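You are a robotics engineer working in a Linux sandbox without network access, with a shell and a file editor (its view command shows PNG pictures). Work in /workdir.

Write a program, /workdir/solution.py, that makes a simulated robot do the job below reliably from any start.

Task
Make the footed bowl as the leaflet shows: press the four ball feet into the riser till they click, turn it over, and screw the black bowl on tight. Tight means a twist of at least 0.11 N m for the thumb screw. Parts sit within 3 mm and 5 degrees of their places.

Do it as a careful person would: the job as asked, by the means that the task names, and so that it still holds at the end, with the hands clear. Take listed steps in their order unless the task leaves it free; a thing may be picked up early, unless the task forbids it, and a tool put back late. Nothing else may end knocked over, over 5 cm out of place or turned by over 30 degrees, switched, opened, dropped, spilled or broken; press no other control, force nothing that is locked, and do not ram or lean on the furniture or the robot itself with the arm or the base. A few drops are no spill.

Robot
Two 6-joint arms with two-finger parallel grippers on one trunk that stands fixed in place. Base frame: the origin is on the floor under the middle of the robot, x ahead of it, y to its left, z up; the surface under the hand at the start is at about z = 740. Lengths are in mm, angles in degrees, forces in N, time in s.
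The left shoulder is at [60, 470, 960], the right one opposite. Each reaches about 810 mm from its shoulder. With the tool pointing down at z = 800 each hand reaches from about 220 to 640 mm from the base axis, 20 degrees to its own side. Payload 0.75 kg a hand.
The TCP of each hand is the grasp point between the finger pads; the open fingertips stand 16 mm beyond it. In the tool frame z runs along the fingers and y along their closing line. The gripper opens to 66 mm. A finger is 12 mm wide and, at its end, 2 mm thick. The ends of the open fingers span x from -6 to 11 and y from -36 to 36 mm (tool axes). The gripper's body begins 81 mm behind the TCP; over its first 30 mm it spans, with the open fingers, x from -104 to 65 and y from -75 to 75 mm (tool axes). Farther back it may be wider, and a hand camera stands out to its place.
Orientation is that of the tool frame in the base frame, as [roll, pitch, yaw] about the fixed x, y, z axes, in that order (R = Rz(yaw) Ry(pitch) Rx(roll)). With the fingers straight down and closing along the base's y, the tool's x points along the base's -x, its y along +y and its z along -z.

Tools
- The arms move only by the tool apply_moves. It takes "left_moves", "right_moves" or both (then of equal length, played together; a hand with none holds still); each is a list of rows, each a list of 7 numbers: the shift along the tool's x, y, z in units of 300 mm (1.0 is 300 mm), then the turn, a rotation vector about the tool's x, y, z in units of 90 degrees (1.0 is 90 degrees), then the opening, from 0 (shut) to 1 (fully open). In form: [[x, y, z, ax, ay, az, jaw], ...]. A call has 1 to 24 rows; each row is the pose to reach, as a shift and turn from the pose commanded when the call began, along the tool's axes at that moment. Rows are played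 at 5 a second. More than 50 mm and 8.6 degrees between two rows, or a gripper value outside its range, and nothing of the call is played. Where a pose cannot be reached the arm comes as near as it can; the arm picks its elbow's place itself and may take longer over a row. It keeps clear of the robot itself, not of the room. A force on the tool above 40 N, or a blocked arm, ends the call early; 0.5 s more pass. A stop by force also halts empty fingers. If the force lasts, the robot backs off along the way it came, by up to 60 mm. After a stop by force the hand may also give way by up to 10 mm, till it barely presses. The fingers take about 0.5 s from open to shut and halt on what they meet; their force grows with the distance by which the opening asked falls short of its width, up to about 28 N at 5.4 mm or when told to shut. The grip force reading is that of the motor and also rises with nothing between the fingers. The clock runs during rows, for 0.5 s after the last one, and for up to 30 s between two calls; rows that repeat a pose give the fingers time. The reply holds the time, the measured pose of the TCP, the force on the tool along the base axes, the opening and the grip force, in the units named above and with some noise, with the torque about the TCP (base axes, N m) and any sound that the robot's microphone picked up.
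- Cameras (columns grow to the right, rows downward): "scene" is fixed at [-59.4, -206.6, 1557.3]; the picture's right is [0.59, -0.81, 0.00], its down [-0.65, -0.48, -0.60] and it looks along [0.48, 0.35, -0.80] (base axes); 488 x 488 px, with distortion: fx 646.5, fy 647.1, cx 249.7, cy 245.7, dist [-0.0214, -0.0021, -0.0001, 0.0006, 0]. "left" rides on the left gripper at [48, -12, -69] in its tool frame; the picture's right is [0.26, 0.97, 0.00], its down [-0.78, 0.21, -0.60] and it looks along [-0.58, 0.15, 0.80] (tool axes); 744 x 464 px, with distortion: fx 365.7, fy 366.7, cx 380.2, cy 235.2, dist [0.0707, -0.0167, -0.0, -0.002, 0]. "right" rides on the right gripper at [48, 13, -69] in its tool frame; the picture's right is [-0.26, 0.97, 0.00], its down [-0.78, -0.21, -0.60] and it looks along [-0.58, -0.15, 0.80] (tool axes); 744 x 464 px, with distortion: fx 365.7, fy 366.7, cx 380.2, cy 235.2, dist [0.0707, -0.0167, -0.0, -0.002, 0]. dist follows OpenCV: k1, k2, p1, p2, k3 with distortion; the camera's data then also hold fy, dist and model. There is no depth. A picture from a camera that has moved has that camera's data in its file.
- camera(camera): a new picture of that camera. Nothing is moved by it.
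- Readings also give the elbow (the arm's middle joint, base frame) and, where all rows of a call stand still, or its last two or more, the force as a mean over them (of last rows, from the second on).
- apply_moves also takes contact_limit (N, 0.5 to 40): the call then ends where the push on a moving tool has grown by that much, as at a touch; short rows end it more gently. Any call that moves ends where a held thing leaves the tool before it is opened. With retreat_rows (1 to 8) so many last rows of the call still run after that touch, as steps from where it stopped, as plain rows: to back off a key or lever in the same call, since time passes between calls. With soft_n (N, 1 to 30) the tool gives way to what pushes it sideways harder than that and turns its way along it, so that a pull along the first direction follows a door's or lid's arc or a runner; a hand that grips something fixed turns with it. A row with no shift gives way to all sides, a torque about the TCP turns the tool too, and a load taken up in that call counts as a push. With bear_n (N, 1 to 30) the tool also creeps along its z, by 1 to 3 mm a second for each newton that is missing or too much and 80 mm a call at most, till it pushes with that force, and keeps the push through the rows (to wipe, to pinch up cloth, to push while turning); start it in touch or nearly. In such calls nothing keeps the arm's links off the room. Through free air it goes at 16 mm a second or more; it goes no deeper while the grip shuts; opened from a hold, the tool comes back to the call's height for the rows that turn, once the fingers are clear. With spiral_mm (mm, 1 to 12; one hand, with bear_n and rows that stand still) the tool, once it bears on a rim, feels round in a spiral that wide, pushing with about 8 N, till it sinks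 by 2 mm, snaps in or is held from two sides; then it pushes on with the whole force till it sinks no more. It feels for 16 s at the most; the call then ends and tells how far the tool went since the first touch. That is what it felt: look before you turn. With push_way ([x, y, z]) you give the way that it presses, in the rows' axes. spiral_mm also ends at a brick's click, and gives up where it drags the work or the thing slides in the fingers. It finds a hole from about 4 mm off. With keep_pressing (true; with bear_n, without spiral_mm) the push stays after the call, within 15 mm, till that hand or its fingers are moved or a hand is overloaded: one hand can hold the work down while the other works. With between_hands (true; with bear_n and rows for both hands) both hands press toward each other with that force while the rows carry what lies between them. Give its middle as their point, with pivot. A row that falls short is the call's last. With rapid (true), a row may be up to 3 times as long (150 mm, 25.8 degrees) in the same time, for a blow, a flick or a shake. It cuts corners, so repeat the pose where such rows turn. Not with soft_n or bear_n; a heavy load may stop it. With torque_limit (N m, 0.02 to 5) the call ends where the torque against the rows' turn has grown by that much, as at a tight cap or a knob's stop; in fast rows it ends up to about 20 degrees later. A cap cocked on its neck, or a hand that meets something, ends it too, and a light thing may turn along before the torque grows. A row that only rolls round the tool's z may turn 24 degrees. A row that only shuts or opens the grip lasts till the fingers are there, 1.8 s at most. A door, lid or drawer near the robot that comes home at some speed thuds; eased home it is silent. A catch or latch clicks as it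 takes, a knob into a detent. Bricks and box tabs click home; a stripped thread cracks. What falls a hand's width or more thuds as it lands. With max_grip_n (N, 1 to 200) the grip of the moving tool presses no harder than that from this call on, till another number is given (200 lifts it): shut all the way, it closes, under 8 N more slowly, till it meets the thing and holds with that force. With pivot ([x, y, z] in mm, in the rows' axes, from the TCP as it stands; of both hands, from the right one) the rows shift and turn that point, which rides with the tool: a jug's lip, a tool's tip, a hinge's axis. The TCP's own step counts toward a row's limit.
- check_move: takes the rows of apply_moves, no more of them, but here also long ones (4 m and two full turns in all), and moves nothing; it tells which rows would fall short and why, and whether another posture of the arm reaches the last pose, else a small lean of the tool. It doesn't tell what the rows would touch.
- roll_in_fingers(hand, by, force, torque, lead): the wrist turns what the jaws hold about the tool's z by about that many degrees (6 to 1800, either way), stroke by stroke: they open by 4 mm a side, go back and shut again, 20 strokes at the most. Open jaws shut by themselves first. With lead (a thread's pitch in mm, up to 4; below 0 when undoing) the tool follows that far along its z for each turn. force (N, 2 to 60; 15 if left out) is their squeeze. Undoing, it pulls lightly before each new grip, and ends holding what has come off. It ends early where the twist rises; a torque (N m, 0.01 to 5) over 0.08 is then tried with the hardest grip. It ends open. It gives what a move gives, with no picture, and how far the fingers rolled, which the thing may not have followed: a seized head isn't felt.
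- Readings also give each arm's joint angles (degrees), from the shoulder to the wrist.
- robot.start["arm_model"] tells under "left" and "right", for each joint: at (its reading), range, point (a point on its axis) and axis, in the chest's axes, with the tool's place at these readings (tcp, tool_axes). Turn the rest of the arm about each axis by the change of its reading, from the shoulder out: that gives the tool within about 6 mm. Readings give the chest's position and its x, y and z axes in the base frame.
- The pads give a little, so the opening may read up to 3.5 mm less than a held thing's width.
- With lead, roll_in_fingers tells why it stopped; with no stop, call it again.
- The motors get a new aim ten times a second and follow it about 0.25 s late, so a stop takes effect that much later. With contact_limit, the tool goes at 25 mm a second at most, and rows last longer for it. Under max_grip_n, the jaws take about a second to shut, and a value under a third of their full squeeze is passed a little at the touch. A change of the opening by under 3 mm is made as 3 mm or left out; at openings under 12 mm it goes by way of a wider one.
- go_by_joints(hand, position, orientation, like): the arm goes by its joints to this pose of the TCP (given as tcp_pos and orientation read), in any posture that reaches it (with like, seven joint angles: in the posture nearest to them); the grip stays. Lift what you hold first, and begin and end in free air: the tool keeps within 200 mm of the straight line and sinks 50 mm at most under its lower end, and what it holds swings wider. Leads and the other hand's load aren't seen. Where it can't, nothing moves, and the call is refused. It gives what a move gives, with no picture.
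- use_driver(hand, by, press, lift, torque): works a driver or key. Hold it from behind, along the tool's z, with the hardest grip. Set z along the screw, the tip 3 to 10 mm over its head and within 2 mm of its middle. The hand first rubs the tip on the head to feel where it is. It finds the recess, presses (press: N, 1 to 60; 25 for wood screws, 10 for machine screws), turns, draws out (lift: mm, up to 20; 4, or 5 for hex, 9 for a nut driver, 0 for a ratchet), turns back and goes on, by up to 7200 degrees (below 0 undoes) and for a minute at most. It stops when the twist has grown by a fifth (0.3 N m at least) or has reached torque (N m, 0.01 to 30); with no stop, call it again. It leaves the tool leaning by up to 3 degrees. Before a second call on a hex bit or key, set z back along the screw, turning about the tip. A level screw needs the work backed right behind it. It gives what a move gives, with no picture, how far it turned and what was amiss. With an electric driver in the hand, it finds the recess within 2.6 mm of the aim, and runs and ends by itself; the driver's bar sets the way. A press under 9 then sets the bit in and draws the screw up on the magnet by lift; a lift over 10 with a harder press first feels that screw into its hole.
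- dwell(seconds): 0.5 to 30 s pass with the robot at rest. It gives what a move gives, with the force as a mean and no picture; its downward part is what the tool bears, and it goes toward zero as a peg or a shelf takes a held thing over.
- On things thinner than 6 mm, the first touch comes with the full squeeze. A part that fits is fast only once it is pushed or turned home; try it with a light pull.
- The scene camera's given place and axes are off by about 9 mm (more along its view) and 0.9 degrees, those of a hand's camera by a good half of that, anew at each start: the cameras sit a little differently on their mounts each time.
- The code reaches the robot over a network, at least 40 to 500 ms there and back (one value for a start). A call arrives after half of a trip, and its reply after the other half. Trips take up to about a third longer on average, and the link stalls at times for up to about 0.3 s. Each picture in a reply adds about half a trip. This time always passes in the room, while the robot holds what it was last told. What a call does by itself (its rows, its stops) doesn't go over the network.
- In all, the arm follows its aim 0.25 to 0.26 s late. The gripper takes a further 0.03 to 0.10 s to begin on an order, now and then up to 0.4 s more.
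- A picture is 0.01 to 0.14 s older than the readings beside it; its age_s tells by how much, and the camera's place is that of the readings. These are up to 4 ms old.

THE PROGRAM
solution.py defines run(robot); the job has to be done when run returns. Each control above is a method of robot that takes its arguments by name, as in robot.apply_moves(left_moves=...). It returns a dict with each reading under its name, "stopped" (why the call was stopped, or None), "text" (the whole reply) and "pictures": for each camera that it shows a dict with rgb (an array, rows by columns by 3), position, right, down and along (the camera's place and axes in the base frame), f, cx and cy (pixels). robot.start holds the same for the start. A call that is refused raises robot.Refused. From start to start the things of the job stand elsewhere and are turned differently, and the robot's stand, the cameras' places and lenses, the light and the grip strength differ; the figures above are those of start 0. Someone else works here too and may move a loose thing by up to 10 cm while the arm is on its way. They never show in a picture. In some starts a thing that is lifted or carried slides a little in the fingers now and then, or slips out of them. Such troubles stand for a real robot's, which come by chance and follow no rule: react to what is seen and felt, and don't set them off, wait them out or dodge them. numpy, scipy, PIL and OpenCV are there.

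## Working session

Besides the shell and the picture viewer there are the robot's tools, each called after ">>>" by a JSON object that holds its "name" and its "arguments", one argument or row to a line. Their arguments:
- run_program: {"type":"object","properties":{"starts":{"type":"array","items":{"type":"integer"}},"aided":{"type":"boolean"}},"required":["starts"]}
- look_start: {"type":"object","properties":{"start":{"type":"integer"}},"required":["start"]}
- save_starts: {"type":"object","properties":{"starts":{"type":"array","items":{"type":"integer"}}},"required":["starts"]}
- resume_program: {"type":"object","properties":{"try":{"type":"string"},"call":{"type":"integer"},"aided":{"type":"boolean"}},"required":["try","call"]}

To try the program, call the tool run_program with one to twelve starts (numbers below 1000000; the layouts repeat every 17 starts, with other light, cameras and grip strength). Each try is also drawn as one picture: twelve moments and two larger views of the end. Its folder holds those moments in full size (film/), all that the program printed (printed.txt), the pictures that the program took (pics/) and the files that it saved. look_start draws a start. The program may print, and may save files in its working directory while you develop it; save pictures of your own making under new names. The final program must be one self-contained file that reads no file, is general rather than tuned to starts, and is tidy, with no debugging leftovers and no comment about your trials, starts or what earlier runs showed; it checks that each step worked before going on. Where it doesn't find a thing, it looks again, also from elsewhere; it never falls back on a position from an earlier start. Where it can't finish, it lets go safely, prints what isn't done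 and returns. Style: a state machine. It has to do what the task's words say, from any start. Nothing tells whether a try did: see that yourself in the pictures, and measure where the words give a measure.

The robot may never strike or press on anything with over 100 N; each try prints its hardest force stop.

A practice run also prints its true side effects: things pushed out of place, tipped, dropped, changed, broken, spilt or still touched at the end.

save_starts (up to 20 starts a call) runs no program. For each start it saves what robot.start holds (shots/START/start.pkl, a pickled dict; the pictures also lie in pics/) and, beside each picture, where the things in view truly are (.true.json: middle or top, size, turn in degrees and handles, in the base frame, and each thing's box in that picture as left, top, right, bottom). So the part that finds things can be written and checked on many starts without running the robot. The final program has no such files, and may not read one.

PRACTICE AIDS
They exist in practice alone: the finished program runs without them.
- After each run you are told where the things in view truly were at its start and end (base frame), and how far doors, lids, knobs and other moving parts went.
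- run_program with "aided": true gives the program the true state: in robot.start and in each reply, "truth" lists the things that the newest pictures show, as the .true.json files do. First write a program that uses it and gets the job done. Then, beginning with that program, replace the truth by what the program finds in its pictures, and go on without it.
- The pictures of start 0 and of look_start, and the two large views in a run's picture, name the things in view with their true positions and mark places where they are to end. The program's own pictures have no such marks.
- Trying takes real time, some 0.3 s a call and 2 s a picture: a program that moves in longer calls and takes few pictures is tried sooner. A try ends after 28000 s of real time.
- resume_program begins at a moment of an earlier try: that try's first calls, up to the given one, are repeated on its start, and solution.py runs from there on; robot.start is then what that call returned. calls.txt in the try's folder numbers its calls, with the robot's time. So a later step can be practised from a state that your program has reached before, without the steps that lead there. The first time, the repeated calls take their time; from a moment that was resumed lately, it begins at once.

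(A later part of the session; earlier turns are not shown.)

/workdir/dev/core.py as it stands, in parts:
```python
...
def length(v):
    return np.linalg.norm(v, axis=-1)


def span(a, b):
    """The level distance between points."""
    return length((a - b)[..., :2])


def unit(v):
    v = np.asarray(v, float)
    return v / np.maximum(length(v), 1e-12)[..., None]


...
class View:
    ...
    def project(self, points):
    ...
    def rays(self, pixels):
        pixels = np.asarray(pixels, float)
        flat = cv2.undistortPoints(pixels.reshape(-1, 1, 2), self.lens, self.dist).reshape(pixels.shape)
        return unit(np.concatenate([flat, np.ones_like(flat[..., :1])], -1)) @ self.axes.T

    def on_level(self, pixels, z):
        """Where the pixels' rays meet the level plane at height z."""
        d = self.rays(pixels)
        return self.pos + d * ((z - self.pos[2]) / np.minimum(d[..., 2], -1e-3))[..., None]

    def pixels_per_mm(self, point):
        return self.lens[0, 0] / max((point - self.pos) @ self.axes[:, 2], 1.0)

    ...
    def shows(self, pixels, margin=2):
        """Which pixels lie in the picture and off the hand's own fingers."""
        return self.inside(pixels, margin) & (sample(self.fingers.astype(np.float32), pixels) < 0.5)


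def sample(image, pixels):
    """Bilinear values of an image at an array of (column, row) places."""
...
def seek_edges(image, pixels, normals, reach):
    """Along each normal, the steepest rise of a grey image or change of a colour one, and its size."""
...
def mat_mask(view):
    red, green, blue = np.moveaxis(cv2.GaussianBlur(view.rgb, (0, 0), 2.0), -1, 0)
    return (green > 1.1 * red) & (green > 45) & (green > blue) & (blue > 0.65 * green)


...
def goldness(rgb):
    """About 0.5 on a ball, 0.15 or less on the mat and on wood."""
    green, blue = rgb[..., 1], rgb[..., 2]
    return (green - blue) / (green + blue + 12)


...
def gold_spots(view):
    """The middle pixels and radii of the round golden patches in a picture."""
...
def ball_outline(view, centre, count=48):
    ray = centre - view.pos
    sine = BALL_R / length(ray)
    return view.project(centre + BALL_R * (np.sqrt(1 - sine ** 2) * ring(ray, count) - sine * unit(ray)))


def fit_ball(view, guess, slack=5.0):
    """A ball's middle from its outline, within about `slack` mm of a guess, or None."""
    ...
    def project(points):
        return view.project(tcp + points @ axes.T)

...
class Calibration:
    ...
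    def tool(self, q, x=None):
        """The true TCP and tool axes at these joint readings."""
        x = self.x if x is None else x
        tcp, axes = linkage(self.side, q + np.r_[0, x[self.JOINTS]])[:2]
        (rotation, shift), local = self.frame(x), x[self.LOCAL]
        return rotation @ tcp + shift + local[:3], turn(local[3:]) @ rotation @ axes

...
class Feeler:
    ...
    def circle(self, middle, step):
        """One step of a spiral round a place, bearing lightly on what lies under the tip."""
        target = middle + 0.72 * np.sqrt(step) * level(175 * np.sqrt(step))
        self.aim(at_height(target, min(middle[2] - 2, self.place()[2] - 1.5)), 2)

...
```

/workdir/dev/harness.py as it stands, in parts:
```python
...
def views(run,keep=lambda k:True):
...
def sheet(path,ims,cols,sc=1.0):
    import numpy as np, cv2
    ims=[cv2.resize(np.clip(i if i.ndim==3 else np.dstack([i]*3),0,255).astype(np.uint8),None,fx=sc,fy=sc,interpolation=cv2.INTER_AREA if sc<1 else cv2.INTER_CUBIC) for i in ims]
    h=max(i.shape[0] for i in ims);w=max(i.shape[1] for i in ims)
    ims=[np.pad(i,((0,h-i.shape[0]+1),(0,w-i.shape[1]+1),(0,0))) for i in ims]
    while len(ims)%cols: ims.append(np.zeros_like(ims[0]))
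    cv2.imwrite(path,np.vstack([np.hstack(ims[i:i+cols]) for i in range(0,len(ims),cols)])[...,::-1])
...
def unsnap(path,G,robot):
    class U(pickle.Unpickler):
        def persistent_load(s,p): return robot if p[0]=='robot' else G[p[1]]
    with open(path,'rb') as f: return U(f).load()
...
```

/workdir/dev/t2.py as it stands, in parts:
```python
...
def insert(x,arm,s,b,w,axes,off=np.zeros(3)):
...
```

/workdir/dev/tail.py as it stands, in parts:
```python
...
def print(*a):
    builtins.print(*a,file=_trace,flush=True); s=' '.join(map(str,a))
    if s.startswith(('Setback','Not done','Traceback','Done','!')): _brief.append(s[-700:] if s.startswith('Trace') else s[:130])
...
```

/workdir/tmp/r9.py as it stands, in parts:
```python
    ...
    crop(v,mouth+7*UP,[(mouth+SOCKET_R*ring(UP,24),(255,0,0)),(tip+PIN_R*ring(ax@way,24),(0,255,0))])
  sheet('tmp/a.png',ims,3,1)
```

```bash
cd /workdir; cat parts/30_things.py parts/32_riser.py
```

```text
# ---------------------------------------------------------------------- feet

def goldness(rgb):
    """About 0.5 on a ball, 0.15 or less on the mat and on wood."""
    green, blue = rgb[..., 1], rgb[..., 2]
    return (green - blue) / (green + blue + 12)


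def tint(rgb):
    """How far a colour is from the pale one of a pin: near 0 on it, 0.4 on the mat or a ball."""
    red, green = rgb[..., 0], rgb[..., 1]
    return np.abs(goldness(rgb)) + 2 * np.maximum(green - red, 0) / (green + red + 12) + 0.4 * np.exp(-red / 45)


def gold_spots(view):
    """The middle pixels and radii of the round golden patches in a picture."""
    gold = ndimage.binary_fill_holes((goldness(view.soft) > 0.3) & (view.soft[..., 1] > 30) & ~view.fingers)
    depth = cv2.distanceTransform(gold.astype(np.uint8), cv2.DIST_L2, 5)
    spots = []
    while depth.max() > 5 and len(spots) < 30:
        row, col = np.unravel_index(depth.argmax(), depth.shape)
        spots.append((np.array([col, row], float), float(depth[row, col])))
        cv2.circle(depth, (int(col), int(row)), int(1.7 * spots[-1][1]), 0, -1)
    return spots


def ball_outline(view, centre, count=48):
    ray = centre - view.pos
    sine = BALL_R / length(ray)
    return view.project(centre + BALL_R * (np.sqrt(1 - sine ** 2) * ring(ray, count) - sine * unit(ray)))


def fit_ball(view, guess, slack=5.0):
    """A ball's middle from its outline, within about `slack` mm of a guess, or None."""
    gold = goldness(view.soft)
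    outline, scale = ball_outline(view, guess), view.pixels_per_mm(guess)
    normals = unit(outline - outline.mean(0))
    steps = np.arange(-slack * scale, slack * scale + 1, max(scale / 2, 1))
    shifts = np.stack(np.meshgrid(steps, steps), -1).reshape(-1, 1, 2)
    rim = max(1.5 * scale, 2) * normals
    drop = np.clip(sample(gold, outline + shifts - rim) - sample(gold, outline + shifts + rim), -0.2, 0.25)
    pixel = view.project(guess) + shifts[drop.mean(1).argmax(), 0]
    centre = view.pos + view.rays(pixel) * length(guess - view.pos)
    for image, reach in ((gold, 2.5 * scale + 2), (gold, scale + 2), (view.light[..., 2], 2.5)):
        outline = ball_outline(view, centre)
        edges, size = seek_edges(-image if image is gold else image, outline, normals, reach)
        usable = view.shows(edges + 2 * normals) & (size > (0.015 if image is gold else 0.7))
        usable &= sample(gold, edges - rim) > sample(gold, edges + rim) + 0.08
        if usable.sum() < 16:
            return None
        fit = least_squares(lambda c: np.sum((ball_outline(view, c) - edges) * normals, 1)[usable],
                            centre, loss="cauchy", f_scale=0.5)
        centre = fit.x
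    agree = normals[usable][np.abs(fit.fun) < 1.0]
    return centre if len(agree) >= 16 and length(agree.mean(0)) < 0.65 else None


def has_ball(view, centre):
    return bool(np.median(goldness(sample(view.soft, view.project(centre + 8 * ring(centre - view.pos, 16))))) > 0.3)


def pin_scores(view, centre, ways, edge, pale):
    """How well the picture shows a pin, pale or in shade, along each way, judged `edge` pixels off its outline."""
    ray = unit(centre + 17 * ways - view.pos)
    side = unit(np.cross(ways, ray))
    tilt = np.cross(side, ways)
    tilt *= -np.sign(np.sum(ways * ray, 1) * np.sum(tilt * ray, 1))[:, None]
    points, normals = [], []
    for s in (-1, 1):
        for reach in (13.5, 15.5, 17.5, 19.5):
            points.append(reach * ways + s * PIN_R * side)
            normals.append(s * side)
    for a in np.radians([45, 75, 105, 135]):
        points.append((PIN_END - 0.3) * ways + (PIN_R - 0.4) * (np.cos(a) * side + np.sin(a) * tilt))
        normal = unit(np.cross(np.cos(a) * tilt - np.sin(a) * side, ray))
        normals.append(normal * np.sign(np.sum(normal * ways, 1))[:, None])
    points, normals = centre + np.stack(points, 1), np.stack(normals, 1)
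    step = normals * edge / view.pixels_per_mm(centre)
    inner, outer = view.project(points - step), view.project(points + step)
    pin, around = sample(view.soft, inner), sample(view.soft, outer)
    if pale:
        contrast = np.log1p(np.maximum(tint(around) - tint(pin), 0) / 0.02) * np.clip((0.3 - tint(pin)) / 0.15, 0, 1)
    else:
        contrast = np.log1p(length(np.log((around + 10) / (pin + 10))) / 0.1) * (pin[..., 0] > 0.9 * pin[..., 1])
    sight = unit(points - view.pos)
    hidden = ((length(np.cross(sight, centre - view.pos)) < BALL_R + 0.3) & (np.sum((points - centre) * sight, -1) > 0)
              | ~view.shows(inner))
    parts = np.where(hidden, 0.15, contrast).reshape(len(ways), 3, 4).mean(2)
    return np.sqrt(parts).mean(1) ** 2


def find_pin(sights, ways, pale=True, likely=None):
    """The way in which a pin points, from (view, ball's middle) pairs and ways to start from, and its score."""
    for edge, spread in ((None, 7.0), (1.8, 2.5), (1.3, 0.8), (1.3, 0.0)):
        scores = np.mean([np.sqrt(pin_scores(view, centre, ways, edge or max(view.pixels_per_mm(centre), 2), pale))
                          for view, centre in sights], 0) ** 2
        if likely is not None:
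            scores /= 1 + (angle_between(ways, likely) / 12) ** 2
        best = ways[scores.argmax()]
        steps = np.radians(spread) * np.linspace(-1.5, 1.5, 11)[:, None]
        u, v = across(best)
        ways = unit(best + (steps * u)[:, None] + steps * v).reshape(-1, 3)
    return best, scores.max()


def resting_ways():
    """The ways in which the pin of a foot on a level surface can point."""
    return np.array([np.sin(np.radians(tilt)) * level(heading) - np.cos(np.radians(tilt)) * UP
                     for tilt in (66, 81, 92, 110, 125, 140, 155, 168, 179) for heading in np.arange(0, 360, 6.0)])


def gold_things(views, room, known=()):
    """The middles of the golden things besides the known ones; their heights tell feet from the screw."""
    golds = [goldness(view.soft) for view in views]

    def votes(point):
        cast = []
        for view, gold in zip(views, golds):
            spokes = ring(point - view.pos, 12)
            inner, outer = view.project(point + 8 * spokes), view.project(point + 19 * spokes)
            if view.shows(inner).all() and length(point - view.pos) < 480 and not room.hides(view.pos, point):
                cast.append((view.pos, np.clip(sample(gold, inner) - sample(gold, outer), -0.1, 0.25).mean() - 0.1))
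        return cast

    def support(guess):
        point, cast = guess
        return sum(vote for eye, vote in cast
                   if all(length(np.cross(unit(point - eye), other - eye)) > 18 for other in found))

    found, guesses = list(known), []
    for view in views:
        for pixel, radius in gold_spots(view):
            for z in (room.floor(view.on_level(pixel, MAT_Z + BALL_R)) + BALL_R, SCREW_TOP - HEAD_H / 2):
                point = view.on_level(pixel, z)
                if 7 < radius / view.pixels_per_mm(point) < 19 and room.within_work(point):
                    guesses.append((point, votes(point)))
    while guesses and support(best := max(guesses, key=support)) > 0.06:
        found.append(best[0])
    return found[len(known):]


# --------------------------------------------------------------------- riser

def redness(rgb):
    red, green = rgb[..., 0], rgb[..., 1]
    return (red - green) / (red + green + 20)


def level_grid(middle, reach, step):
    """Points of a level square grid round a point."""
    steps = np.arange(-reach, reach + step / 2, step)
    return middle + np.stack(np.meshgrid(steps, steps, [0.0]), -1).reshape(-1, 3)


def drum_outline(view, top, radius, height, count=48):
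    """The outline of an upright cylinder with the middle of its top face at `top`, and its outward normals."""
    spokes = ring(UP, count)
    points = top[..., None, :] + radius * spokes
    wall = np.sum((view.pos - points) * spokes, -1) > 0
    return points - height * wall[..., None] * UP, spokes


def find_drum(views, places, likeness, radius, height, margin):
    """The one of these places for the top of an upright cylinder that suits the pictures best, and its score."""
    total, seen = np.zeros((len(places), 36)), np.zeros((len(places), 36))
    for view in views:
        image = likeness(view.soft)
        points, spokes = drum_outline(view, places, radius, height, 36)
        inner, outer = view.project(points - margin * spokes), view.project(points + margin * spokes)
        shown = view.shows(inner) & view.shows(outer) & (length(points - view.pos) < 450)
        total += (sample(image, inner) - sample(image, outer)) * shown
        seen += shown
    scores = (total / np.maximum(seen, 1)).mean(1)
    return places[scores.argmax()], scores.max()


def find_riser(views, places):
    return find_drum(views, places, lambda rgb: np.clip(redness(rgb), -0.06, 0.06) / 0.12, RISER_R, RISER_H, 5)


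def hole_edges(view, middle, radius, reach, count=16):
    """Where a dark hole's rim shows on the level face through `middle`, and which of these points are sound."""
    spokes = ring(UP, count)
    rim = view.project(middle + radius * spokes)
    normals = unit(view.project(middle + (radius + 0.1) * spokes) - rim)
    grey = np.sqrt(view.light[..., 0])
    edges, size = seek_edges(grey, rim, normals, reach * view.pixels_per_mm(middle) + 1)
    face = sample(grey, view.project(middle + (radius + 2.5) * spokes))
    return view.on_level(edges, middle[2]), view.shows(edges, 4) & (size > 0.03 * face)


def fit_hole(view, guess, radius):
    """The middle of a dark hole in a level face, within 3 mm of a guess, or None."""
    middle = guess
    for reach in (2.5, 1.2):
        edges, sound = hole_edges(view, middle, radius, reach, 24)
        if sound.sum() < 13:
            return None
        fit = least_squares(lambda c: np.r_[length(edges[sound, :2] - c[:2]) - c[2], c[2] - radius],
                            [*middle[:2], radius], loss="cauchy", f_scale=0.2)
        middle = at_height(fit.x, guess[2])
    return middle if np.sum(np.abs(fit.fun) < 0.5) >= 12 and abs(fit.x[2] - radius) < 0.9 else None


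def find_hole(view, guess, radius, slack):
    """The middle of a dark hole in a level face, within `slack` mm of a guess, or None."""
    places, grey = level_grid(guess, slack, 0.7), np.log(view.soft[..., 0] + 10)
    inner, outer = (sample(grey, view.project(places[:, None] + r * ring(UP, 12))) for r in (radius - 1.5, radius + 1.8))
    scores = np.percentile(outer - inner, 30, axis=1)
    return fit_hole(view, places[scores.argmax()], radius) if scores.max() > 0.1 else None


def socket_places(top, heading):
    return top[..., None, :] + SOCKET_RING * level(heading + np.arange(4) * 90.0)


def fit_riser(view, guess, slack=12.0):
    """The middle of the riser's top face from its outline, or None."""
    top, score = find_riser([view], level_grid(guess, slack, 3.0))
    if score < 0.25:
        return None
    for reach in (5.0, 2.0):
        points, spokes = drum_outline(view, top, RISER_R, RISER_H, 72)
        points[:, 2] += np.where(points[:, 2] < top[2], RISER_CHAMFER, -RISER_CHAMFER)
        outline = view.project(points)
        way = unit(view.project(points + np.cross(UP, spokes)) - outline)
        normals = np.c_[-way[:, 1], way[:, 0]]
        normals *= np.sign(np.sum(normals * (view.project(points + spokes) - outline), 1))[:, None]
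        edges, size = seek_edges(view.light[..., 1] - view.light[..., 0], outline, normals,
                                 reach * view.pixels_per_mm(top) + 1)
        usable = view.shows(edges, 4) & (size > 1.0)
        if usable.sum() < 24:
            return None
        fit = least_squares(lambda s: np.sum((view.project(points + [*s, 0]) - edges) * normals, 1)[usable],
                            np.zeros(2), loss="cauchy", f_scale=0.7)
        top = top + [*fit.x, 0]
    return top if np.sum(np.abs(fit.fun) < 1.5) >= 24 else None


def find_insert(view, guess, slack):
    """The middle of the standing riser's top face from the dark hole of its insert, or None."""
    hole = find_hole(view, guess - INSERT_DEPTH * UP, INSERT_R, slack)
    return None if hole is None else hole + INSERT_DEPTH * UP


def balls_on(view, top):
    """The middles of the balls that lie or sit on the riser's upper face."""
    spots = [(view.on_level(pixel, top[2] + BALL_R), radius) for pixel, radius in gold_spots(view)]
    return [ball for ball, radius in spots if span(ball, top) < RISER_R and radius > 9 * view.pixels_per_mm(ball)]


def socket_heading(view, top):
    """The heading from the riser's middle to a socket, from the holes and the balls on its face, or None."""
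    headings = np.arange(0, 90, 0.5)
    middles = socket_places(top, headings[:, None])[:, :, None]

    def contrast(image, centres, spokes, radii):
        inner, outer = (view.project(centres + radius * spokes) for radius in radii)
        return ((sample(image, inner) - sample(image, outer)) * view.shows(outer)).mean(2)

    holes = -contrast(np.log(view.soft[..., 0] + 10), middles, ring(UP, 12), (3.0, 6.5))
    balls = 3 * contrast(goldness(view.soft), middles + SEATED * UP, ring(top - view.pos, 12), (10.5, 14.0))
    scores = ndimage.gaussian_filter1d(np.clip(np.maximum(holes, balls), 0, 1.2).sum(1), 2, mode="wrap")
    return headings[scores.argmax()] if scores.max() > 1.0 else None
```

```bash
cd /workdir; python3 - <<'E'
import sys; sys.path.insert(0,'dev')
from harness import *
import cv2, numpy as np
vs=views('044_start43',lambda k: 107<=k['n']<=120 or 336<=k['n']<=350 or 250<=k['n']<=257)
ims=[]
for v in vs:
    im=np.ascontiguousarray(v.rgb.astype(np.uint8)); cv2.putText(im,'#%d %s'%(v.info['n'],v.tag),(5,455),0,.7,(255,0,255),2); ims.append(im)
    print(v.info['n'],v.tag,v.on_grid,np.round(v.pos))
sheet('tmp/a.png',ims,3,0.7)
E
```

```text
107 look_at<check_riser True [404.  39. 980.]
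111 look_at<look_twice True [494. -71. 917.]
114 look_at<look_twice True [ 479. -164.  870.]
117 pick_up<take_foot True [397.   2. 838.]
119 pick_up<take_foot True [417.  -6. 808.]
250 pick_up<take_foot True [248. -20. 846.]
252 take_foot<attempt True [248. -19. 897.]
256 fit_foot<attempt True [328. 194. 828.]
336 look_at<check_riser True [411.  84. 984.]
341 look_at<look_twice True [493. -68. 917.]
344 look_at<look_twice True [ 477. -166.  867.]
349 pick_up<take_foot True [389.   9. 822.]
```

View /workdir/tmp/a.png

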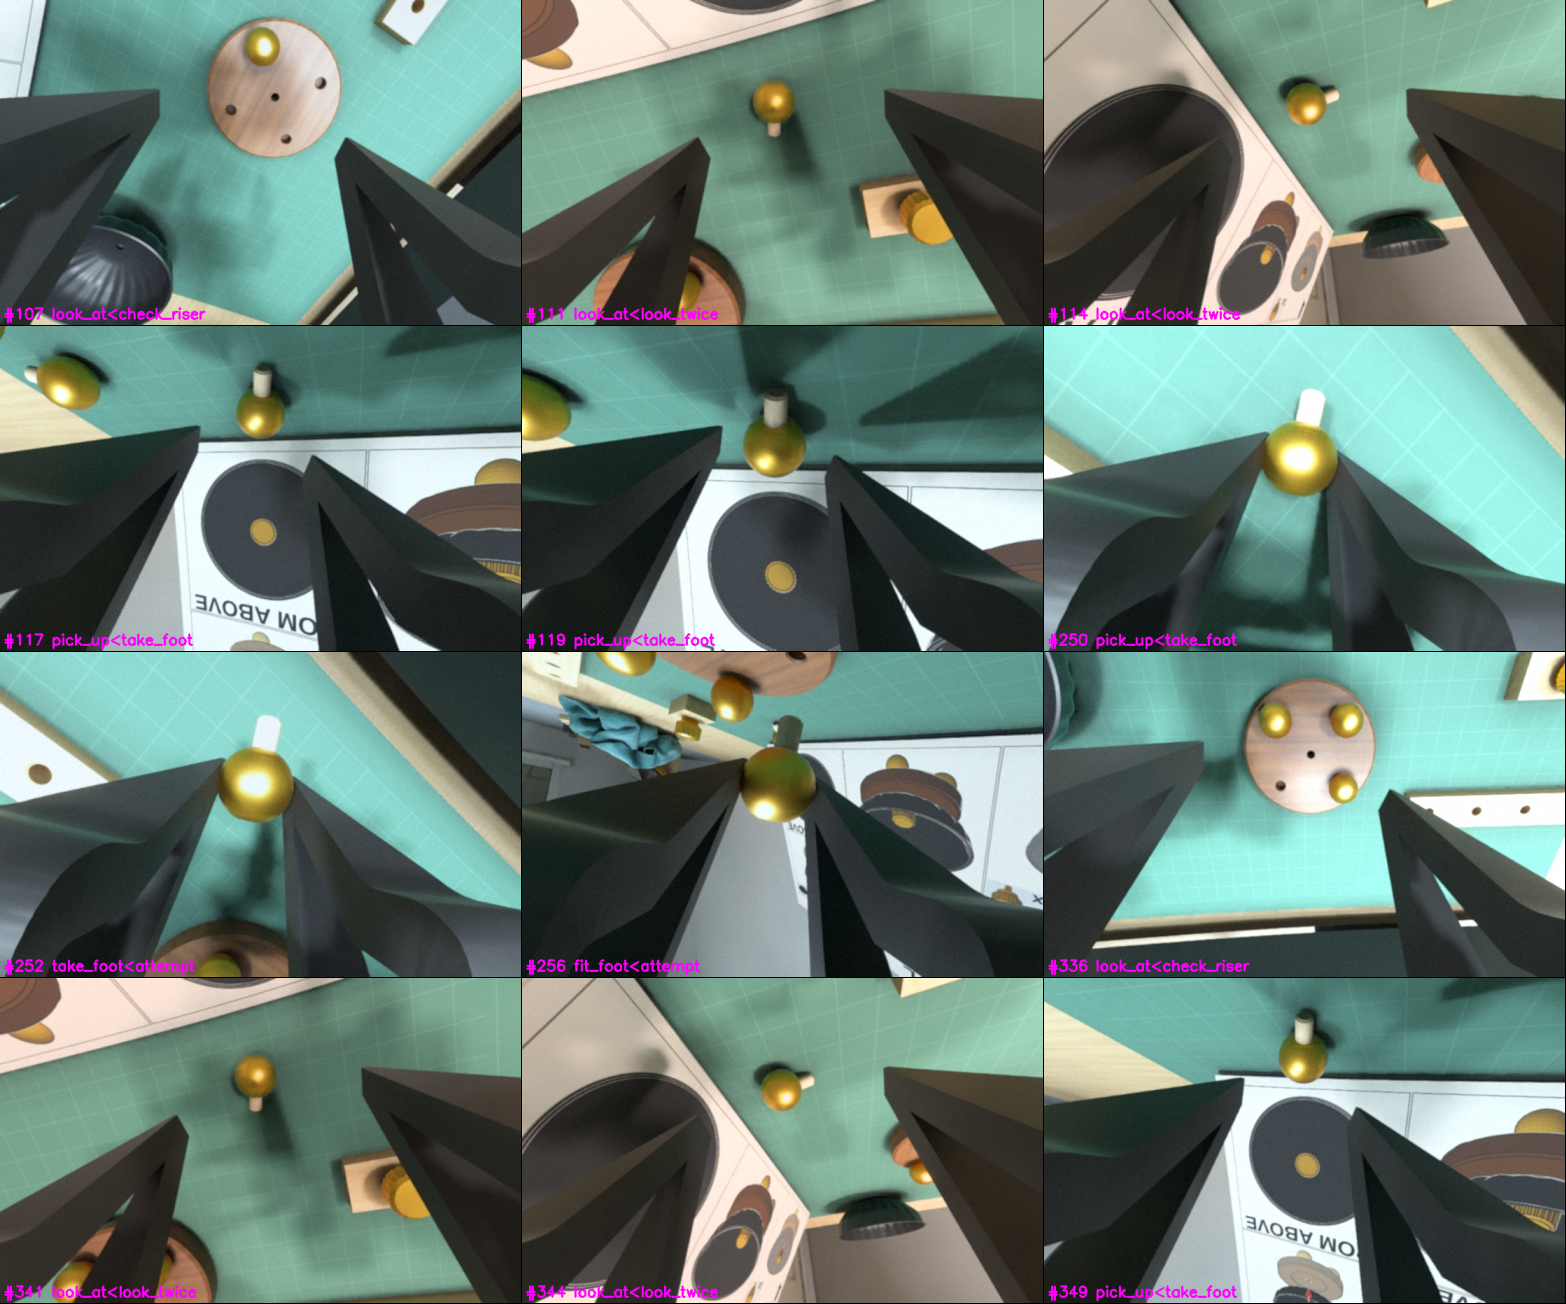

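```bash
cd /workdir; cat > tmp/q1.py <<'E'
import sys; sys.path.insert(0,'dev')
from harness import *
import cv2, numpy as np, core
from core import *
np.set_printoptions(precision=2,suppress=True,linewidth=200)
vs=views('044_start43',lambda k: k['n']>=117 and k['tag']=='pick_up<take_foot')
ims=[]
for v in vs:
    guess=np.array([499,-47.5,761.1])
    if span(v.tool[0],guess)>90: continue
    spots=[v.on_level(p,guess[2]) for p,_ in gold_spots(v)]
    spots=[p for p in spots if span(p,guess)<18] or [guess]
    g=min(spots,key=lambda p:span(p,guess))
    gold=goldness(v.soft); centre=g; scale=v.pixels_per_mm(g)
    outline=ball_outline(v,g); normals=unit(outline-outline.mean(0)); rim=max(1.5*scale,2)*normals
    slack=5
    steps = np.arange(-slack * scale, slack * scale + 1, max(scale / 2, 1))
    shifts = np.stack(np.meshgrid(steps, steps), -1).reshape(-1, 1, 2)
    drop = np.clip(sample(gold, outline + shifts - rim) - sample(gold, outline + shifts + rim), -0.2, 0.25)
    pixel = v.project(g) + shifts[drop.mean(1).argmax(), 0]
    centre = v.pos + v.rays(pixel) * length(g - v.pos)
    print(v.info['n'],g,fit_ball(v,g))
    for image, reach in ((gold, 2.5 * scale + 2), (gold, scale + 2), (v.light[..., 2], 2.5)):
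        outline = ball_outline(v, centre)
        edges, size = seek_edges(-image if image is gold else image, outline, normals, reach)
        usable = v.shows(edges + 2 * normals) & (size > (0.015 if image is gold else 0.7))
        usable &= sample(gold, edges - rim) > sample(gold, edges + rim) + 0.08
        fit = least_squares(lambda c: np.sum((ball_outline(v, c) - edges) * normals, 1)[usable],centre, loss="cauchy", f_scale=0.5)
        centre = fit.x; agree = normals[usable][np.abs(fit.fun) < 1.0]
        print('   ',usable.sum(),len(agree),length(agree.mean(0)).round(2),centre)
    c=v.project(centre).astype(int); S=5
    im=cv2.resize(v.rgb[max(c[1]-60,0):c[1]+60,c[0]-60:c[0]+60].astype(np.uint8),None,fx=S,fy=S,interpolation=cv2.INTER_CUBIC)
    for e,u in zip(edges,usable):
        cv2.circle(im,tuple(((e-[c[0]-60,max(c[1]-60,0)]+.5)*S).astype(int).tolist()),3,(255,0,255) if u else (0,0,255),-1)
    ims.append(im)
sheet('tmp/a.png',ims[:3],3,0.8)
E
python3 tmp/q1.py
```

```text
117 [502.22 -48.1  761.1 ] [498.48 -46.79 761.02]
    45 40 0.15 [502.7  -48.73 758.53]
    42 39 0.18 [501.83 -48.33 759.05]
    36 32 0.41 [498.48 -46.79 761.02]
119 [504.17 -49.23 761.1 ] None
    43 26 0.28 [494.11 -44.24 763.49]
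    20 12 0.68 [503.43 -48.76 758.1 ]
    8 7 0.78 [494.97 -44.89 763.55]
349 [503.94 -49.36 761.1 ] None
    43 21 0.24 [502.11 -48.38 758.77]
    41 14 0.03 [502.11 -48.38 758.77]
    10 5 0.87 [502.11 -48.38 758.77]
388 [503.96 -49.1  761.1 ] None
    43 25 0.01 [502.75 -48.7  758.63]
    42 16 0.29 [502.75 -48.7  758.63]
    10 4 0.56 [502.75 -48.7  758.63]
427 [503.45 -49.48 761.1 ] None
    42 19 0.19 [502.53 -48.44 758.6 ]
    40 10 0.37 [502.53 -48.44 758.6 ]
    13 4 0.85 [502.53 -48.44 758.6 ]
468 [503.79 -49.34 761.1 ] None
    42 32 0.15 [498.64 -46.47 760.74]
    38 25 0.39 [508.06 -50.91 756.61]
    10 5 0.4 [508.17 -50.79 756.72]
507 [503.5  -49.68 761.1 ] None
    42 28 0.22 [498.46 -46.16 760.87]
    38 25 0.34 [505.18 -49.54 758.1 ]
    12 5 0.47 [505.21 -49.45 758.11]
546 [504.04 -49.11 761.1 ] None
    42 32 0.24 [499.42 -46.44 760.05]
    35 23 0.38 [502.96 -48.07 759.44]
    18 14 0.66 [500.13 -46.81 761.6 ]
586 [504.2  -49.23 761.1 ] None
    43 21 0.21 [502.9  -49.1  758.64]
    43 23 0.24 [502.9  -49.1  758.64]
    12 5 0.66 [502.9  -49.1  758.64]
625 [503.91 -49.   761.1 ] None
    42 25 0.3 [497.93 -45.8  760.61]
    31 21 0.49 [500.64 -46.92 760.34]
    14 6 0.48 [500.64 -46.92 760.34]
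```

View /workdir/tmp/a.png

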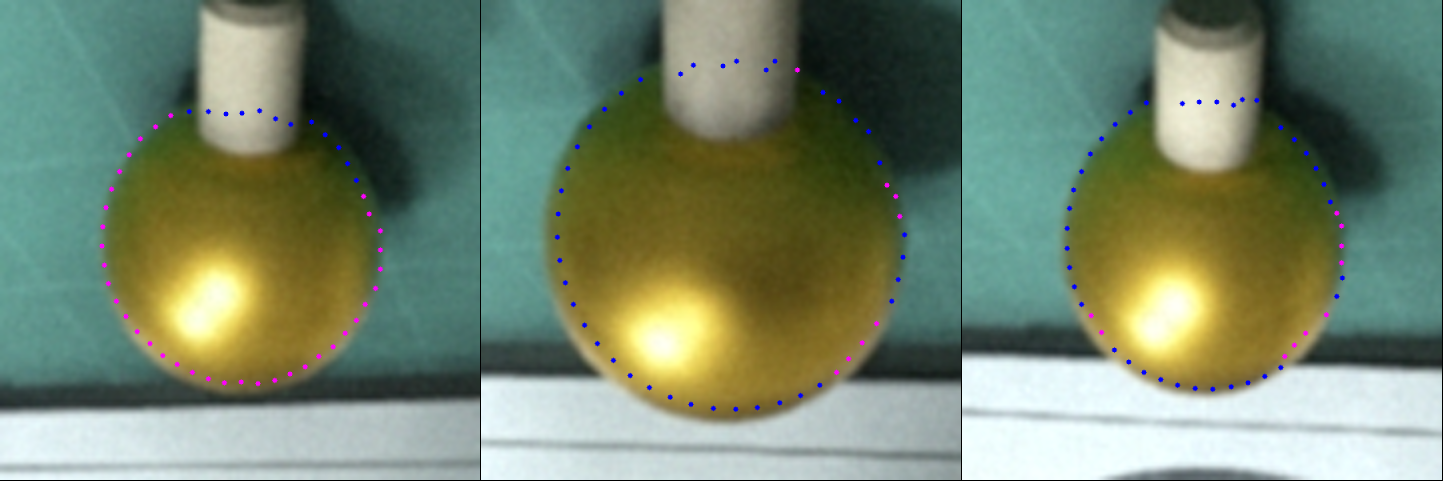

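```bash
cd /workdir; cat parts/34_bowl.py; cat > tmp/q2.py <<'E'
import sys; sys.path.insert(0,'dev')
from harness import *
import cv2, numpy as np, core
from core import *
class R: pass
job=unsnap('runs/044_start49/274_RECOVER.state',vars(core),R())
room=job.room
print(room.mat_near,room.mat_middle,room.leaflet_foot)
patches = ndimage.label(room.bare)[0]
mat = patches == np.bincount(patches.ravel(), room.bare.ravel()).argmax()
j0=unsnap('runs/044_start49/257_SURVEY.state',vars(core),R()); print(j0.room.mat_near,j0.room.mat_middle,j0.room.leaflet_foot)
sheet('tmp/a.png',[np.dstack([j0.room.shown*80,j0.room.bare*200,0*mat]),np.dstack([room.shown*80,room.bare*200,mat*200])],2,1.5)
E
python3 tmp/q2.py
```

```text
# ---------------------------------------------------------------------- bowl

def colourfulness(rgb):
    top = rgb.max(-1)
    return (top - rgb.min(-1)) / (top + 30)


def blackness(rgb):
    return np.clip((0.18 - colourfulness(rgb)) / 0.08, 0, 1) * (rgb.max(-1) < 190)


def find_bowl(views, places):
    return find_drum(views, places, blackness, BOWL_R, 0.0, 10)


def turned_points(top, axis, profile, count=96):
    """Points on a round body, given by (radius, depth under its top) pairs, with its axis pointing up."""
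    radii, depths = np.array(profile, float).T[:, :, None, None]
    return (top + radii * ring(axis, count) - depths * axis).reshape(-1, 3)


def turned_outline(view, top, axis, shape):
    """Points on the outline of a round body of convex parts in a picture, and the outline's outward normals."""
    parts = []
    for profile in shape:
        points = turned_points(top, axis, profile)
        hull = cv2.convexHull(view.project(points).astype(np.float32), returnPoints=False).ravel()
        loop = points[np.r_[hull, hull[0]]]
        run = np.r_[0, np.cumsum(length(np.diff(view.project(loop), axis=0)))]
        parts.append(np.array([np.interp(np.linspace(0, run[-1], 80, endpoint=False), run, c) for c in loop.T]).T)
    hulls = [view.project(part).astype(np.float32) for part in parts]
    points, normals = [], []
    for part, hull in zip(parts, hulls):
        normal = unit(np.roll(hull, 1, 0) - np.roll(hull, -1, 0))[:, ::-1] * [1, -1]
        normal *= np.sign(np.sum(normal * (hull - hull.mean(0)), 1))[:, None]
        free = [all(other is hull or cv2.pointPolygonTest(other, pixel.tolist(), True) < -2 for other in hulls)
                for pixel in hull]
        points.append(part[free])
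        normals.append(normal[free])
    return np.vstack(points), np.vstack(normals)


def fit_turned(views, top, axis, shape, outside, slack, tilt_slack, more=lambda top, axis: []):
    """Lay a round body's outline on the edges where `outside` rises in the pictures.

    `more` gives further misses of a pose.  Returns the middle of its top, its axis,
    and the share of its visible outline that agrees.
    """
    images, first = [outside(view) for view in views], (top, axis)
    widest = np.max(slack)
    for reach in (widest, widest / 2, min(widest / 2, 2.0), 1.0):
        marks, visible = [], 0
        for view, image in zip(views, images):
            points, normals = turned_outline(view, top, axis, shape)
            pixels = view.project(points)
            edges, size = seek_edges(image, pixels, normals, reach * view.pixels_per_mm(top) + 1)
            shown = view.shows(edges + 3 * normals) & view.shows(edges - 3 * normals)
            sound = shown & (size > 0.12 * np.percentile(size * shown, 85))
            marks.append((view, points[sound] - top, edges[sound], normals[sound]))
            visible += shown.sum()
        spokes = np.array(across(axis))

        def misses(x):
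            rotation = turn(x[3:] @ spokes)
            return np.concatenate([np.sum((view.project(top + x[:3] + arms @ rotation.T) - edges) * normals, 1)
                                   for view, arms, edges, normals in marks]
                                  + [more(top + x[:3], rotation @ axis), (top + x[:3] - first[0]) / slack,
                                     np.degrees(rotation @ axis - first[1]) / tilt_slack])

        fit = least_squares(misses, np.zeros(5), loss="cauchy", f_scale=0.4 + reach / 4)
        top, axis = top + fit.x[:3], turn(fit.x[3:] @ spokes) @ axis
    return top, axis, np.sum(np.abs(fit.fun[:sum(len(mark[1]) for mark in marks)]) < 1.5) / max(visible, 15)


def off_bowl(view):
    """A picture that rises from the bowl's dark grey to whatever is behind it."""
    return colourfulness(view.soft) + 0.1 * np.log(view.soft.max(2) + 10)


def find_bowl_hole(view, guess, axis, slack):
    """The place of the hole in the bowl's floor, in the plane through a guess, or None."""
    image = np.dstack([np.log(view.soft + 8), 4 * colourfulness(view.soft)])
    spokes = ring(axis, 16)
    for reach, step in ((slack, 0.7), (0.8, 0.2)):
        places = guess + level_grid(np.zeros(3), reach, step)[:, :2] @ np.array(across(axis))
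        inner, outer, beyond = (sample(image, view.project(places[:, None] + (BOWL_HOLE_R + by) * spokes))
                                for by in (-0.9, 0.9, 2.7))
        scores = (np.sqrt(length(inner - outer)) - np.sqrt(length(outer - beyond))).mean(1)
        guess = places[scores.argmax()]
    return guess if scores.max() > 0.2 else None


def fit_bowl(views, rim, axis, slack, tilt_slack, **options):
    """The middle of the bowl's rim, its axis, and how well they fit."""
    return fit_turned(views, rim, axis, [[(BOWL_R, 0)]], off_bowl, slack, tilt_slack, **options)


def fit_held_bowl(view, rim, way):
    """The middle of a held bowl's rim and the way to its floor (tool axes), or None.

    They are sought round their usual values: the bowl may have swung or slid between the pads,
    but hardly across them.  Its hole and both edges of its rim tell how far.
    """
    tcp, axes = view.tool

    def project(points):
        return view.project(tcp + points @ axes.T)

    hole = find_bowl_hole(view, tcp + axes @ (rim + BOWL_FLOOR * way), -axes @ way, 14.0)
    if hole is None:
        return None
    eye, ray = (view.pos - tcp) @ axes, unit(hole - view.pos) @ axes
    spokes = ring(way, 150)
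    spokes = spokes[view.inside(project(rim + BOWL_R * spokes), -40) & ((spokes[:, 0] > -0.05) | (spokes[:, 1] > 0.6))]
    best = np.array([length(hole - view.pos) + 5, 0, 0])
    for blur, step, counts in ((2.0, 1.0, (13, 4, 10)), (1.0, 0.4, (4, 4, 4))):
        image = np.log(cv2.GaussianBlur(view.rgb, (0, 0), blur) + 10)
        tries = best + step * np.stack(np.meshgrid(*(np.arange(-n, n + 1) for n in counts)), -1).reshape(-1, 3)
        turns = Rotation.from_rotvec(np.c_[tries[:, 1:], np.zeros(len(tries))], degrees=True).as_matrix()
        ways, arms = turns @ way, np.einsum("nij,kj->nki", turns, spokes)
        rims = eye + tries[:, :1] * ray - BOWL_FLOOR * ways
        crosswise = (rims - rim + BOWL_H / 2 * (ways - way))[:, 1]
        scores = -(crosswise / 1.5) ** 2 - (tries[:, 1] / 2) ** 2 - (tries[:, 2] / 5) ** 2
        for radius in (BOWL_R, BOWL_R - BOWL_WALL):
            points = rims[:, None] + radius * arms
            pixels = project(points)
            side = blur * unit(project(points + np.cross(ways[:, None], arms)) - pixels)[..., ::-1] * [1, -1]
            contrast, shown = length(sample(image, pixels + side) - sample(image, pixels - side)), view.inside(pixels)
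            scores += 15 * np.sum(np.log1p(contrast / 0.05) * shown, 1) / shown.sum(1).clip(20)
        best = tries[scores.argmax()]
    return rims[scores.argmax()], ways[scores.argmax()]


# --------------------------------------------------------------------- screw

def brassiness(rgb):
    """About 0.4 on the screw, whether it looks golden or glares."""
    glare = np.clip((rgb[..., :2].min(-1) - 205) / 35, 0, 1)
    return np.maximum(np.minimum(goldness(rgb), 0.45), 0.35 * glare)


def has_head(views, middle):
    """Whether the pictures show something golden or bright where the middle of the screw's head should be."""
    colours = np.array([sample(view.soft, view.project(middle + 7 * ring(middle - view.pos, 16))) for view in views])
    return bool(np.median(colours[..., 0] / 255 + 2 * goldness(colours), 1).mean() > 0.7)


def fit_screw(views, poses, slack, tilt_slack, standing=False):
    """The middle of the top of the screw's head and its axis, from the best of some guesses at them, or None."""
    shape, least = (SCREW_SHAPE[:2], 0.5) if standing else (SCREW_SHAPE, 0.68)
    fits = [fit_turned(views, top, axis, shape, lambda view: -brassiness(view.soft), slack, tilt_slack)
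            for top, axis in poses]
    top, axis, share = max(fits, key=lambda fit: fit[2])
    fit_screw.last = share, has_head(views, top - HEAD_H / 2 * axis)  #dev
    return (top, axis) if share > least and has_head(views, top - HEAD_H / 2 * axis) else None


def find_head(views, top, slack):
    """Roughly the middle of the top of the upright head, at the height of a guess and within `slack` mm of it."""
    return find_drum(views, level_grid(top, slack, 1.5), brassiness, HEAD_R, HEAD_H, 3)[0]


def find_standing_screw(views, top, slack, height_slack):
    """The middle of the top of the upright screw's head, near a guess, or None."""
    guesses = [(top, UP), (find_head(views, top, slack), UP)]
    pose = fit_screw(views, guesses, np.array([4, 4, height_slack]), 0.1, standing=True)
    return pose[0] if pose and abs(pose[0][2] - top[2]) < 7 else None


def find_screw(views, top, floor, slack):
    """The screw's top and axis, or None; it stands with its top near the given one, or lies on the floor there."""
    middle = find_head(views, at_height(top, floor + HEAD_R + HEAD_H / 2), slack) - HEAD_H / 2 * UP
    lying = [(middle + HEAD_H / 2 * axis, axis) for axis in ring(UP, 12)]
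    pose = fit_screw(views, [(find_head(views, top, slack), UP), *lying, (at_height(middle, floor), -UP)], 6.0, 10.0)
    return pose if pose and (pose[0] - HEAD_H / 2 * pose[1])[2] > floor - 5 else None
212.5 57.5 665.0
212.5 57.5 665.0
```

View /workdir/tmp/a.png

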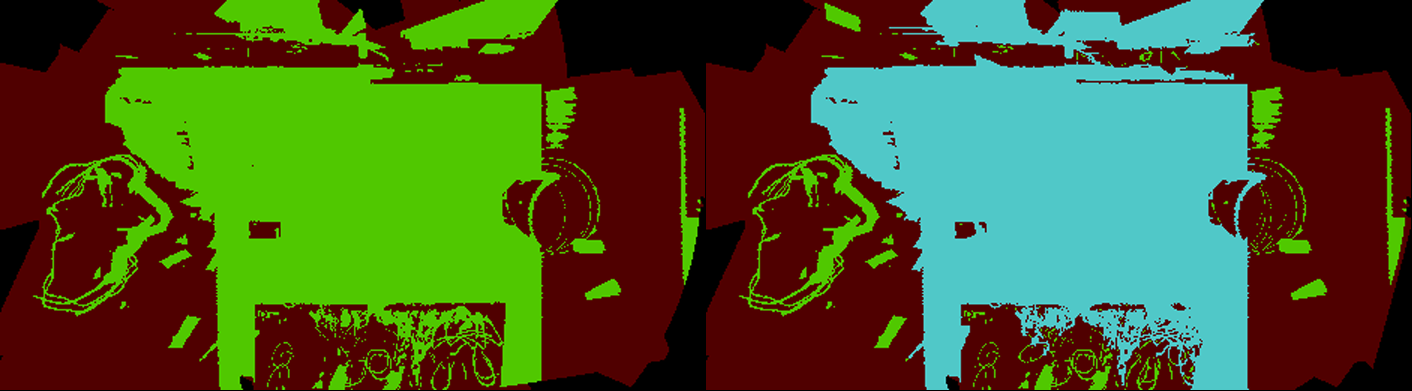

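```bash
cd /workdir; cat > tmp/q3.py <<'E'
import sys,glob,os; sys.path.insert(0,'dev')
from harness import *
import cv2, numpy as np, core
from core import *
np.set_printoptions(precision=2,suppress=True,linewidth=200)
for run in sorted(glob.glob('runs/034_*')+glob.glob('runs/044_*')):
    run=os.path.basename(run); vs=views(run,lambda k:k['n']<50 and k['tag'].startswith('sweep')); out=[]
    for side in ('left','right'):
        P=[];F=[]
        for v in vs:
            if v.side!=side: continue
            r,g,b=np.moveaxis(cv2.GaussianBlur(v.rgb,(0,0),2.0),-1,0); m=mat_mask(v)&~v.fingers
            x=np.log((g+1)/(r+1))
            if m.sum()>3000: P.append(np.percentile(x[m],[10,50,75,90]))
            F.append(np.median(x[v.fingers]))
        P=np.array(P); out.append('%s p10 %.2f p50 %.2f..%.2f p90 %.2f..%.2f fing %.2f'%(side[0],np.median(P[:,0]),P[:,1].min(),P[:,1].max(),P[:,3].min(),P[:,3].max(),np.median(F)))
    print(run[4:],' | '.join(out))
    if run=='044_start49':
        ims=[]
        for v in [vs[1],vs[2],vs[5],vs[7]]:
            r,g,b=np.moveaxis(cv2.GaussianBlur(v.rgb,(0,0),2.0),-1,0); x=np.log((g+1)/(r+1))
            ims+=[v.rgb,mat_mask(v)*255,x*400]
        sheet('tmp/a.png',ims,3,0.6)
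E
python3 tmp/q3.py
```

```text
start15 l p10 0.30 p50 0.32..0.34 p90 0.34..0.36 fing -0.06 | r p10 0.31 p50 0.35..0.38 p90 0.37..0.49 fing -0.05
start16 l p10 0.31 p50 0.31..0.36 p90 0.33..0.37 fing -0.03 | r p10 0.35 p50 0.40..0.44 p90 0.43..0.45 fing 0.06
start18 l p10 0.33 p50 0.36..0.37 p90 0.38..0.38 fing -0.03 | r p10 0.30 p50 0.35..0.49 p90 0.37..0.57 fing -0.04
start19 l p10 0.29 p50 0.32..0.34 p90 0.34..0.35 fing -0.07 | r p10 0.31 p50 0.34..0.45 p90 0.35..0.56 fing -0.06
start21 l p10 0.35 p50 0.38..0.40 p90 0.40..0.41 fing -0.00 | r p10 0.30 p50 0.34..0.47 p90 0.35..0.57 fing -0.05
start24 l p10 0.40 p50 0.43..0.45 p90 0.45..0.48 fing 0.07 | r p10 0.26 p50 0.35..0.38 p90 0.38..0.40 fing -0.01
start25 l p10 0.32 p50 0.35..0.38 p90 0.37..0.39 fing -0.03 | r p10 0.36 p50 0.39..0.41 p90 0.41..0.48 fing 0.01
start27 l p10 0.29 p50 0.31..0.32 p90 0.33..0.34 fing -0.07 | r p10 0.28 p50 0.32..0.34 p90 0.34..0.39 fing -0.06
start31 l p10 0.31 p50 0.33..0.35 p90 0.35..0.36 fing -0.06 | r p10 0.29 p50 0.31..0.36 p90 0.34..0.37 fing -0.05
start39 l p10 0.31 p50 0.34..0.36 p90 0.36..0.37 fing -0.05 | r p10 0.28 p50 0.31..0.45 p90 0.33..0.54 fing -0.08
start43 l p10 0.40 p50 0.44..0.47 p90 0.48..0.49 fing 0.10 | r p10 0.28 p50 0.29..0.32 p90 0.30..0.47 fing -0.09
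start45 l p10 0.34 p50 0.36..0.38 p90 0.37..0.40 fing -0.02 | r p10 0.33 p50 0.39..0.40 p90 0.40..0.42 fing 0.00
start47 l p10 0.37 p50 0.39..0.41 p90 0.40..0.42 fing 0.00 | r p10 0.32 p50 0.35..0.36 p90 0.36..0.37 fing -0.04
start49 l p10 0.14 p50 0.51..0.53 p90 0.54..0.55 fing 0.17 | r p10 0.34 p50 0.39..0.41 p90 0.42..0.43 fing 0.03
start50 l p10 0.33 p50 0.34..0.36 p90 0.35..0.38 fing -0.03 | r p10 0.31 p50 0.32..0.36 p90 0.36..0.38 fing -0.02
start51 l p10 0.34 p50 0.36..0.37 p90 0.38..0.40 fing -0.01 | r p10 0.31 p50 0.35..0.38 p90 0.38..0.40 fing -0.00
start52 l p10 0.36 p50 0.38..0.41 p90 0.40..0.42 fing 0.00 | r p10 0.32 p50 0.38..0.48 p90 0.41..0.60 fing -0.01
start53 l p10 0.39 p50 0.42..0.44 p90 0.44..0.45 fing 0.05 | r p10 0.32 p50 0.35..0.37 p90 0.37..0.38 fing -0.04
start54 l p10 0.34 p50 0.36..0.38 p90 0.38..0.40 fing -0.03 | r p10 0.32 p50 0.37..0.40 p90 0.40..0.41 fing -0.01
start55 l p10 0.34 p50 0.36..0.39 p90 0.38..0.40 fing -0.02 | r p10 0.36 p50 0.44..0.46 p90 0.45..0.47 fing 0.08
```

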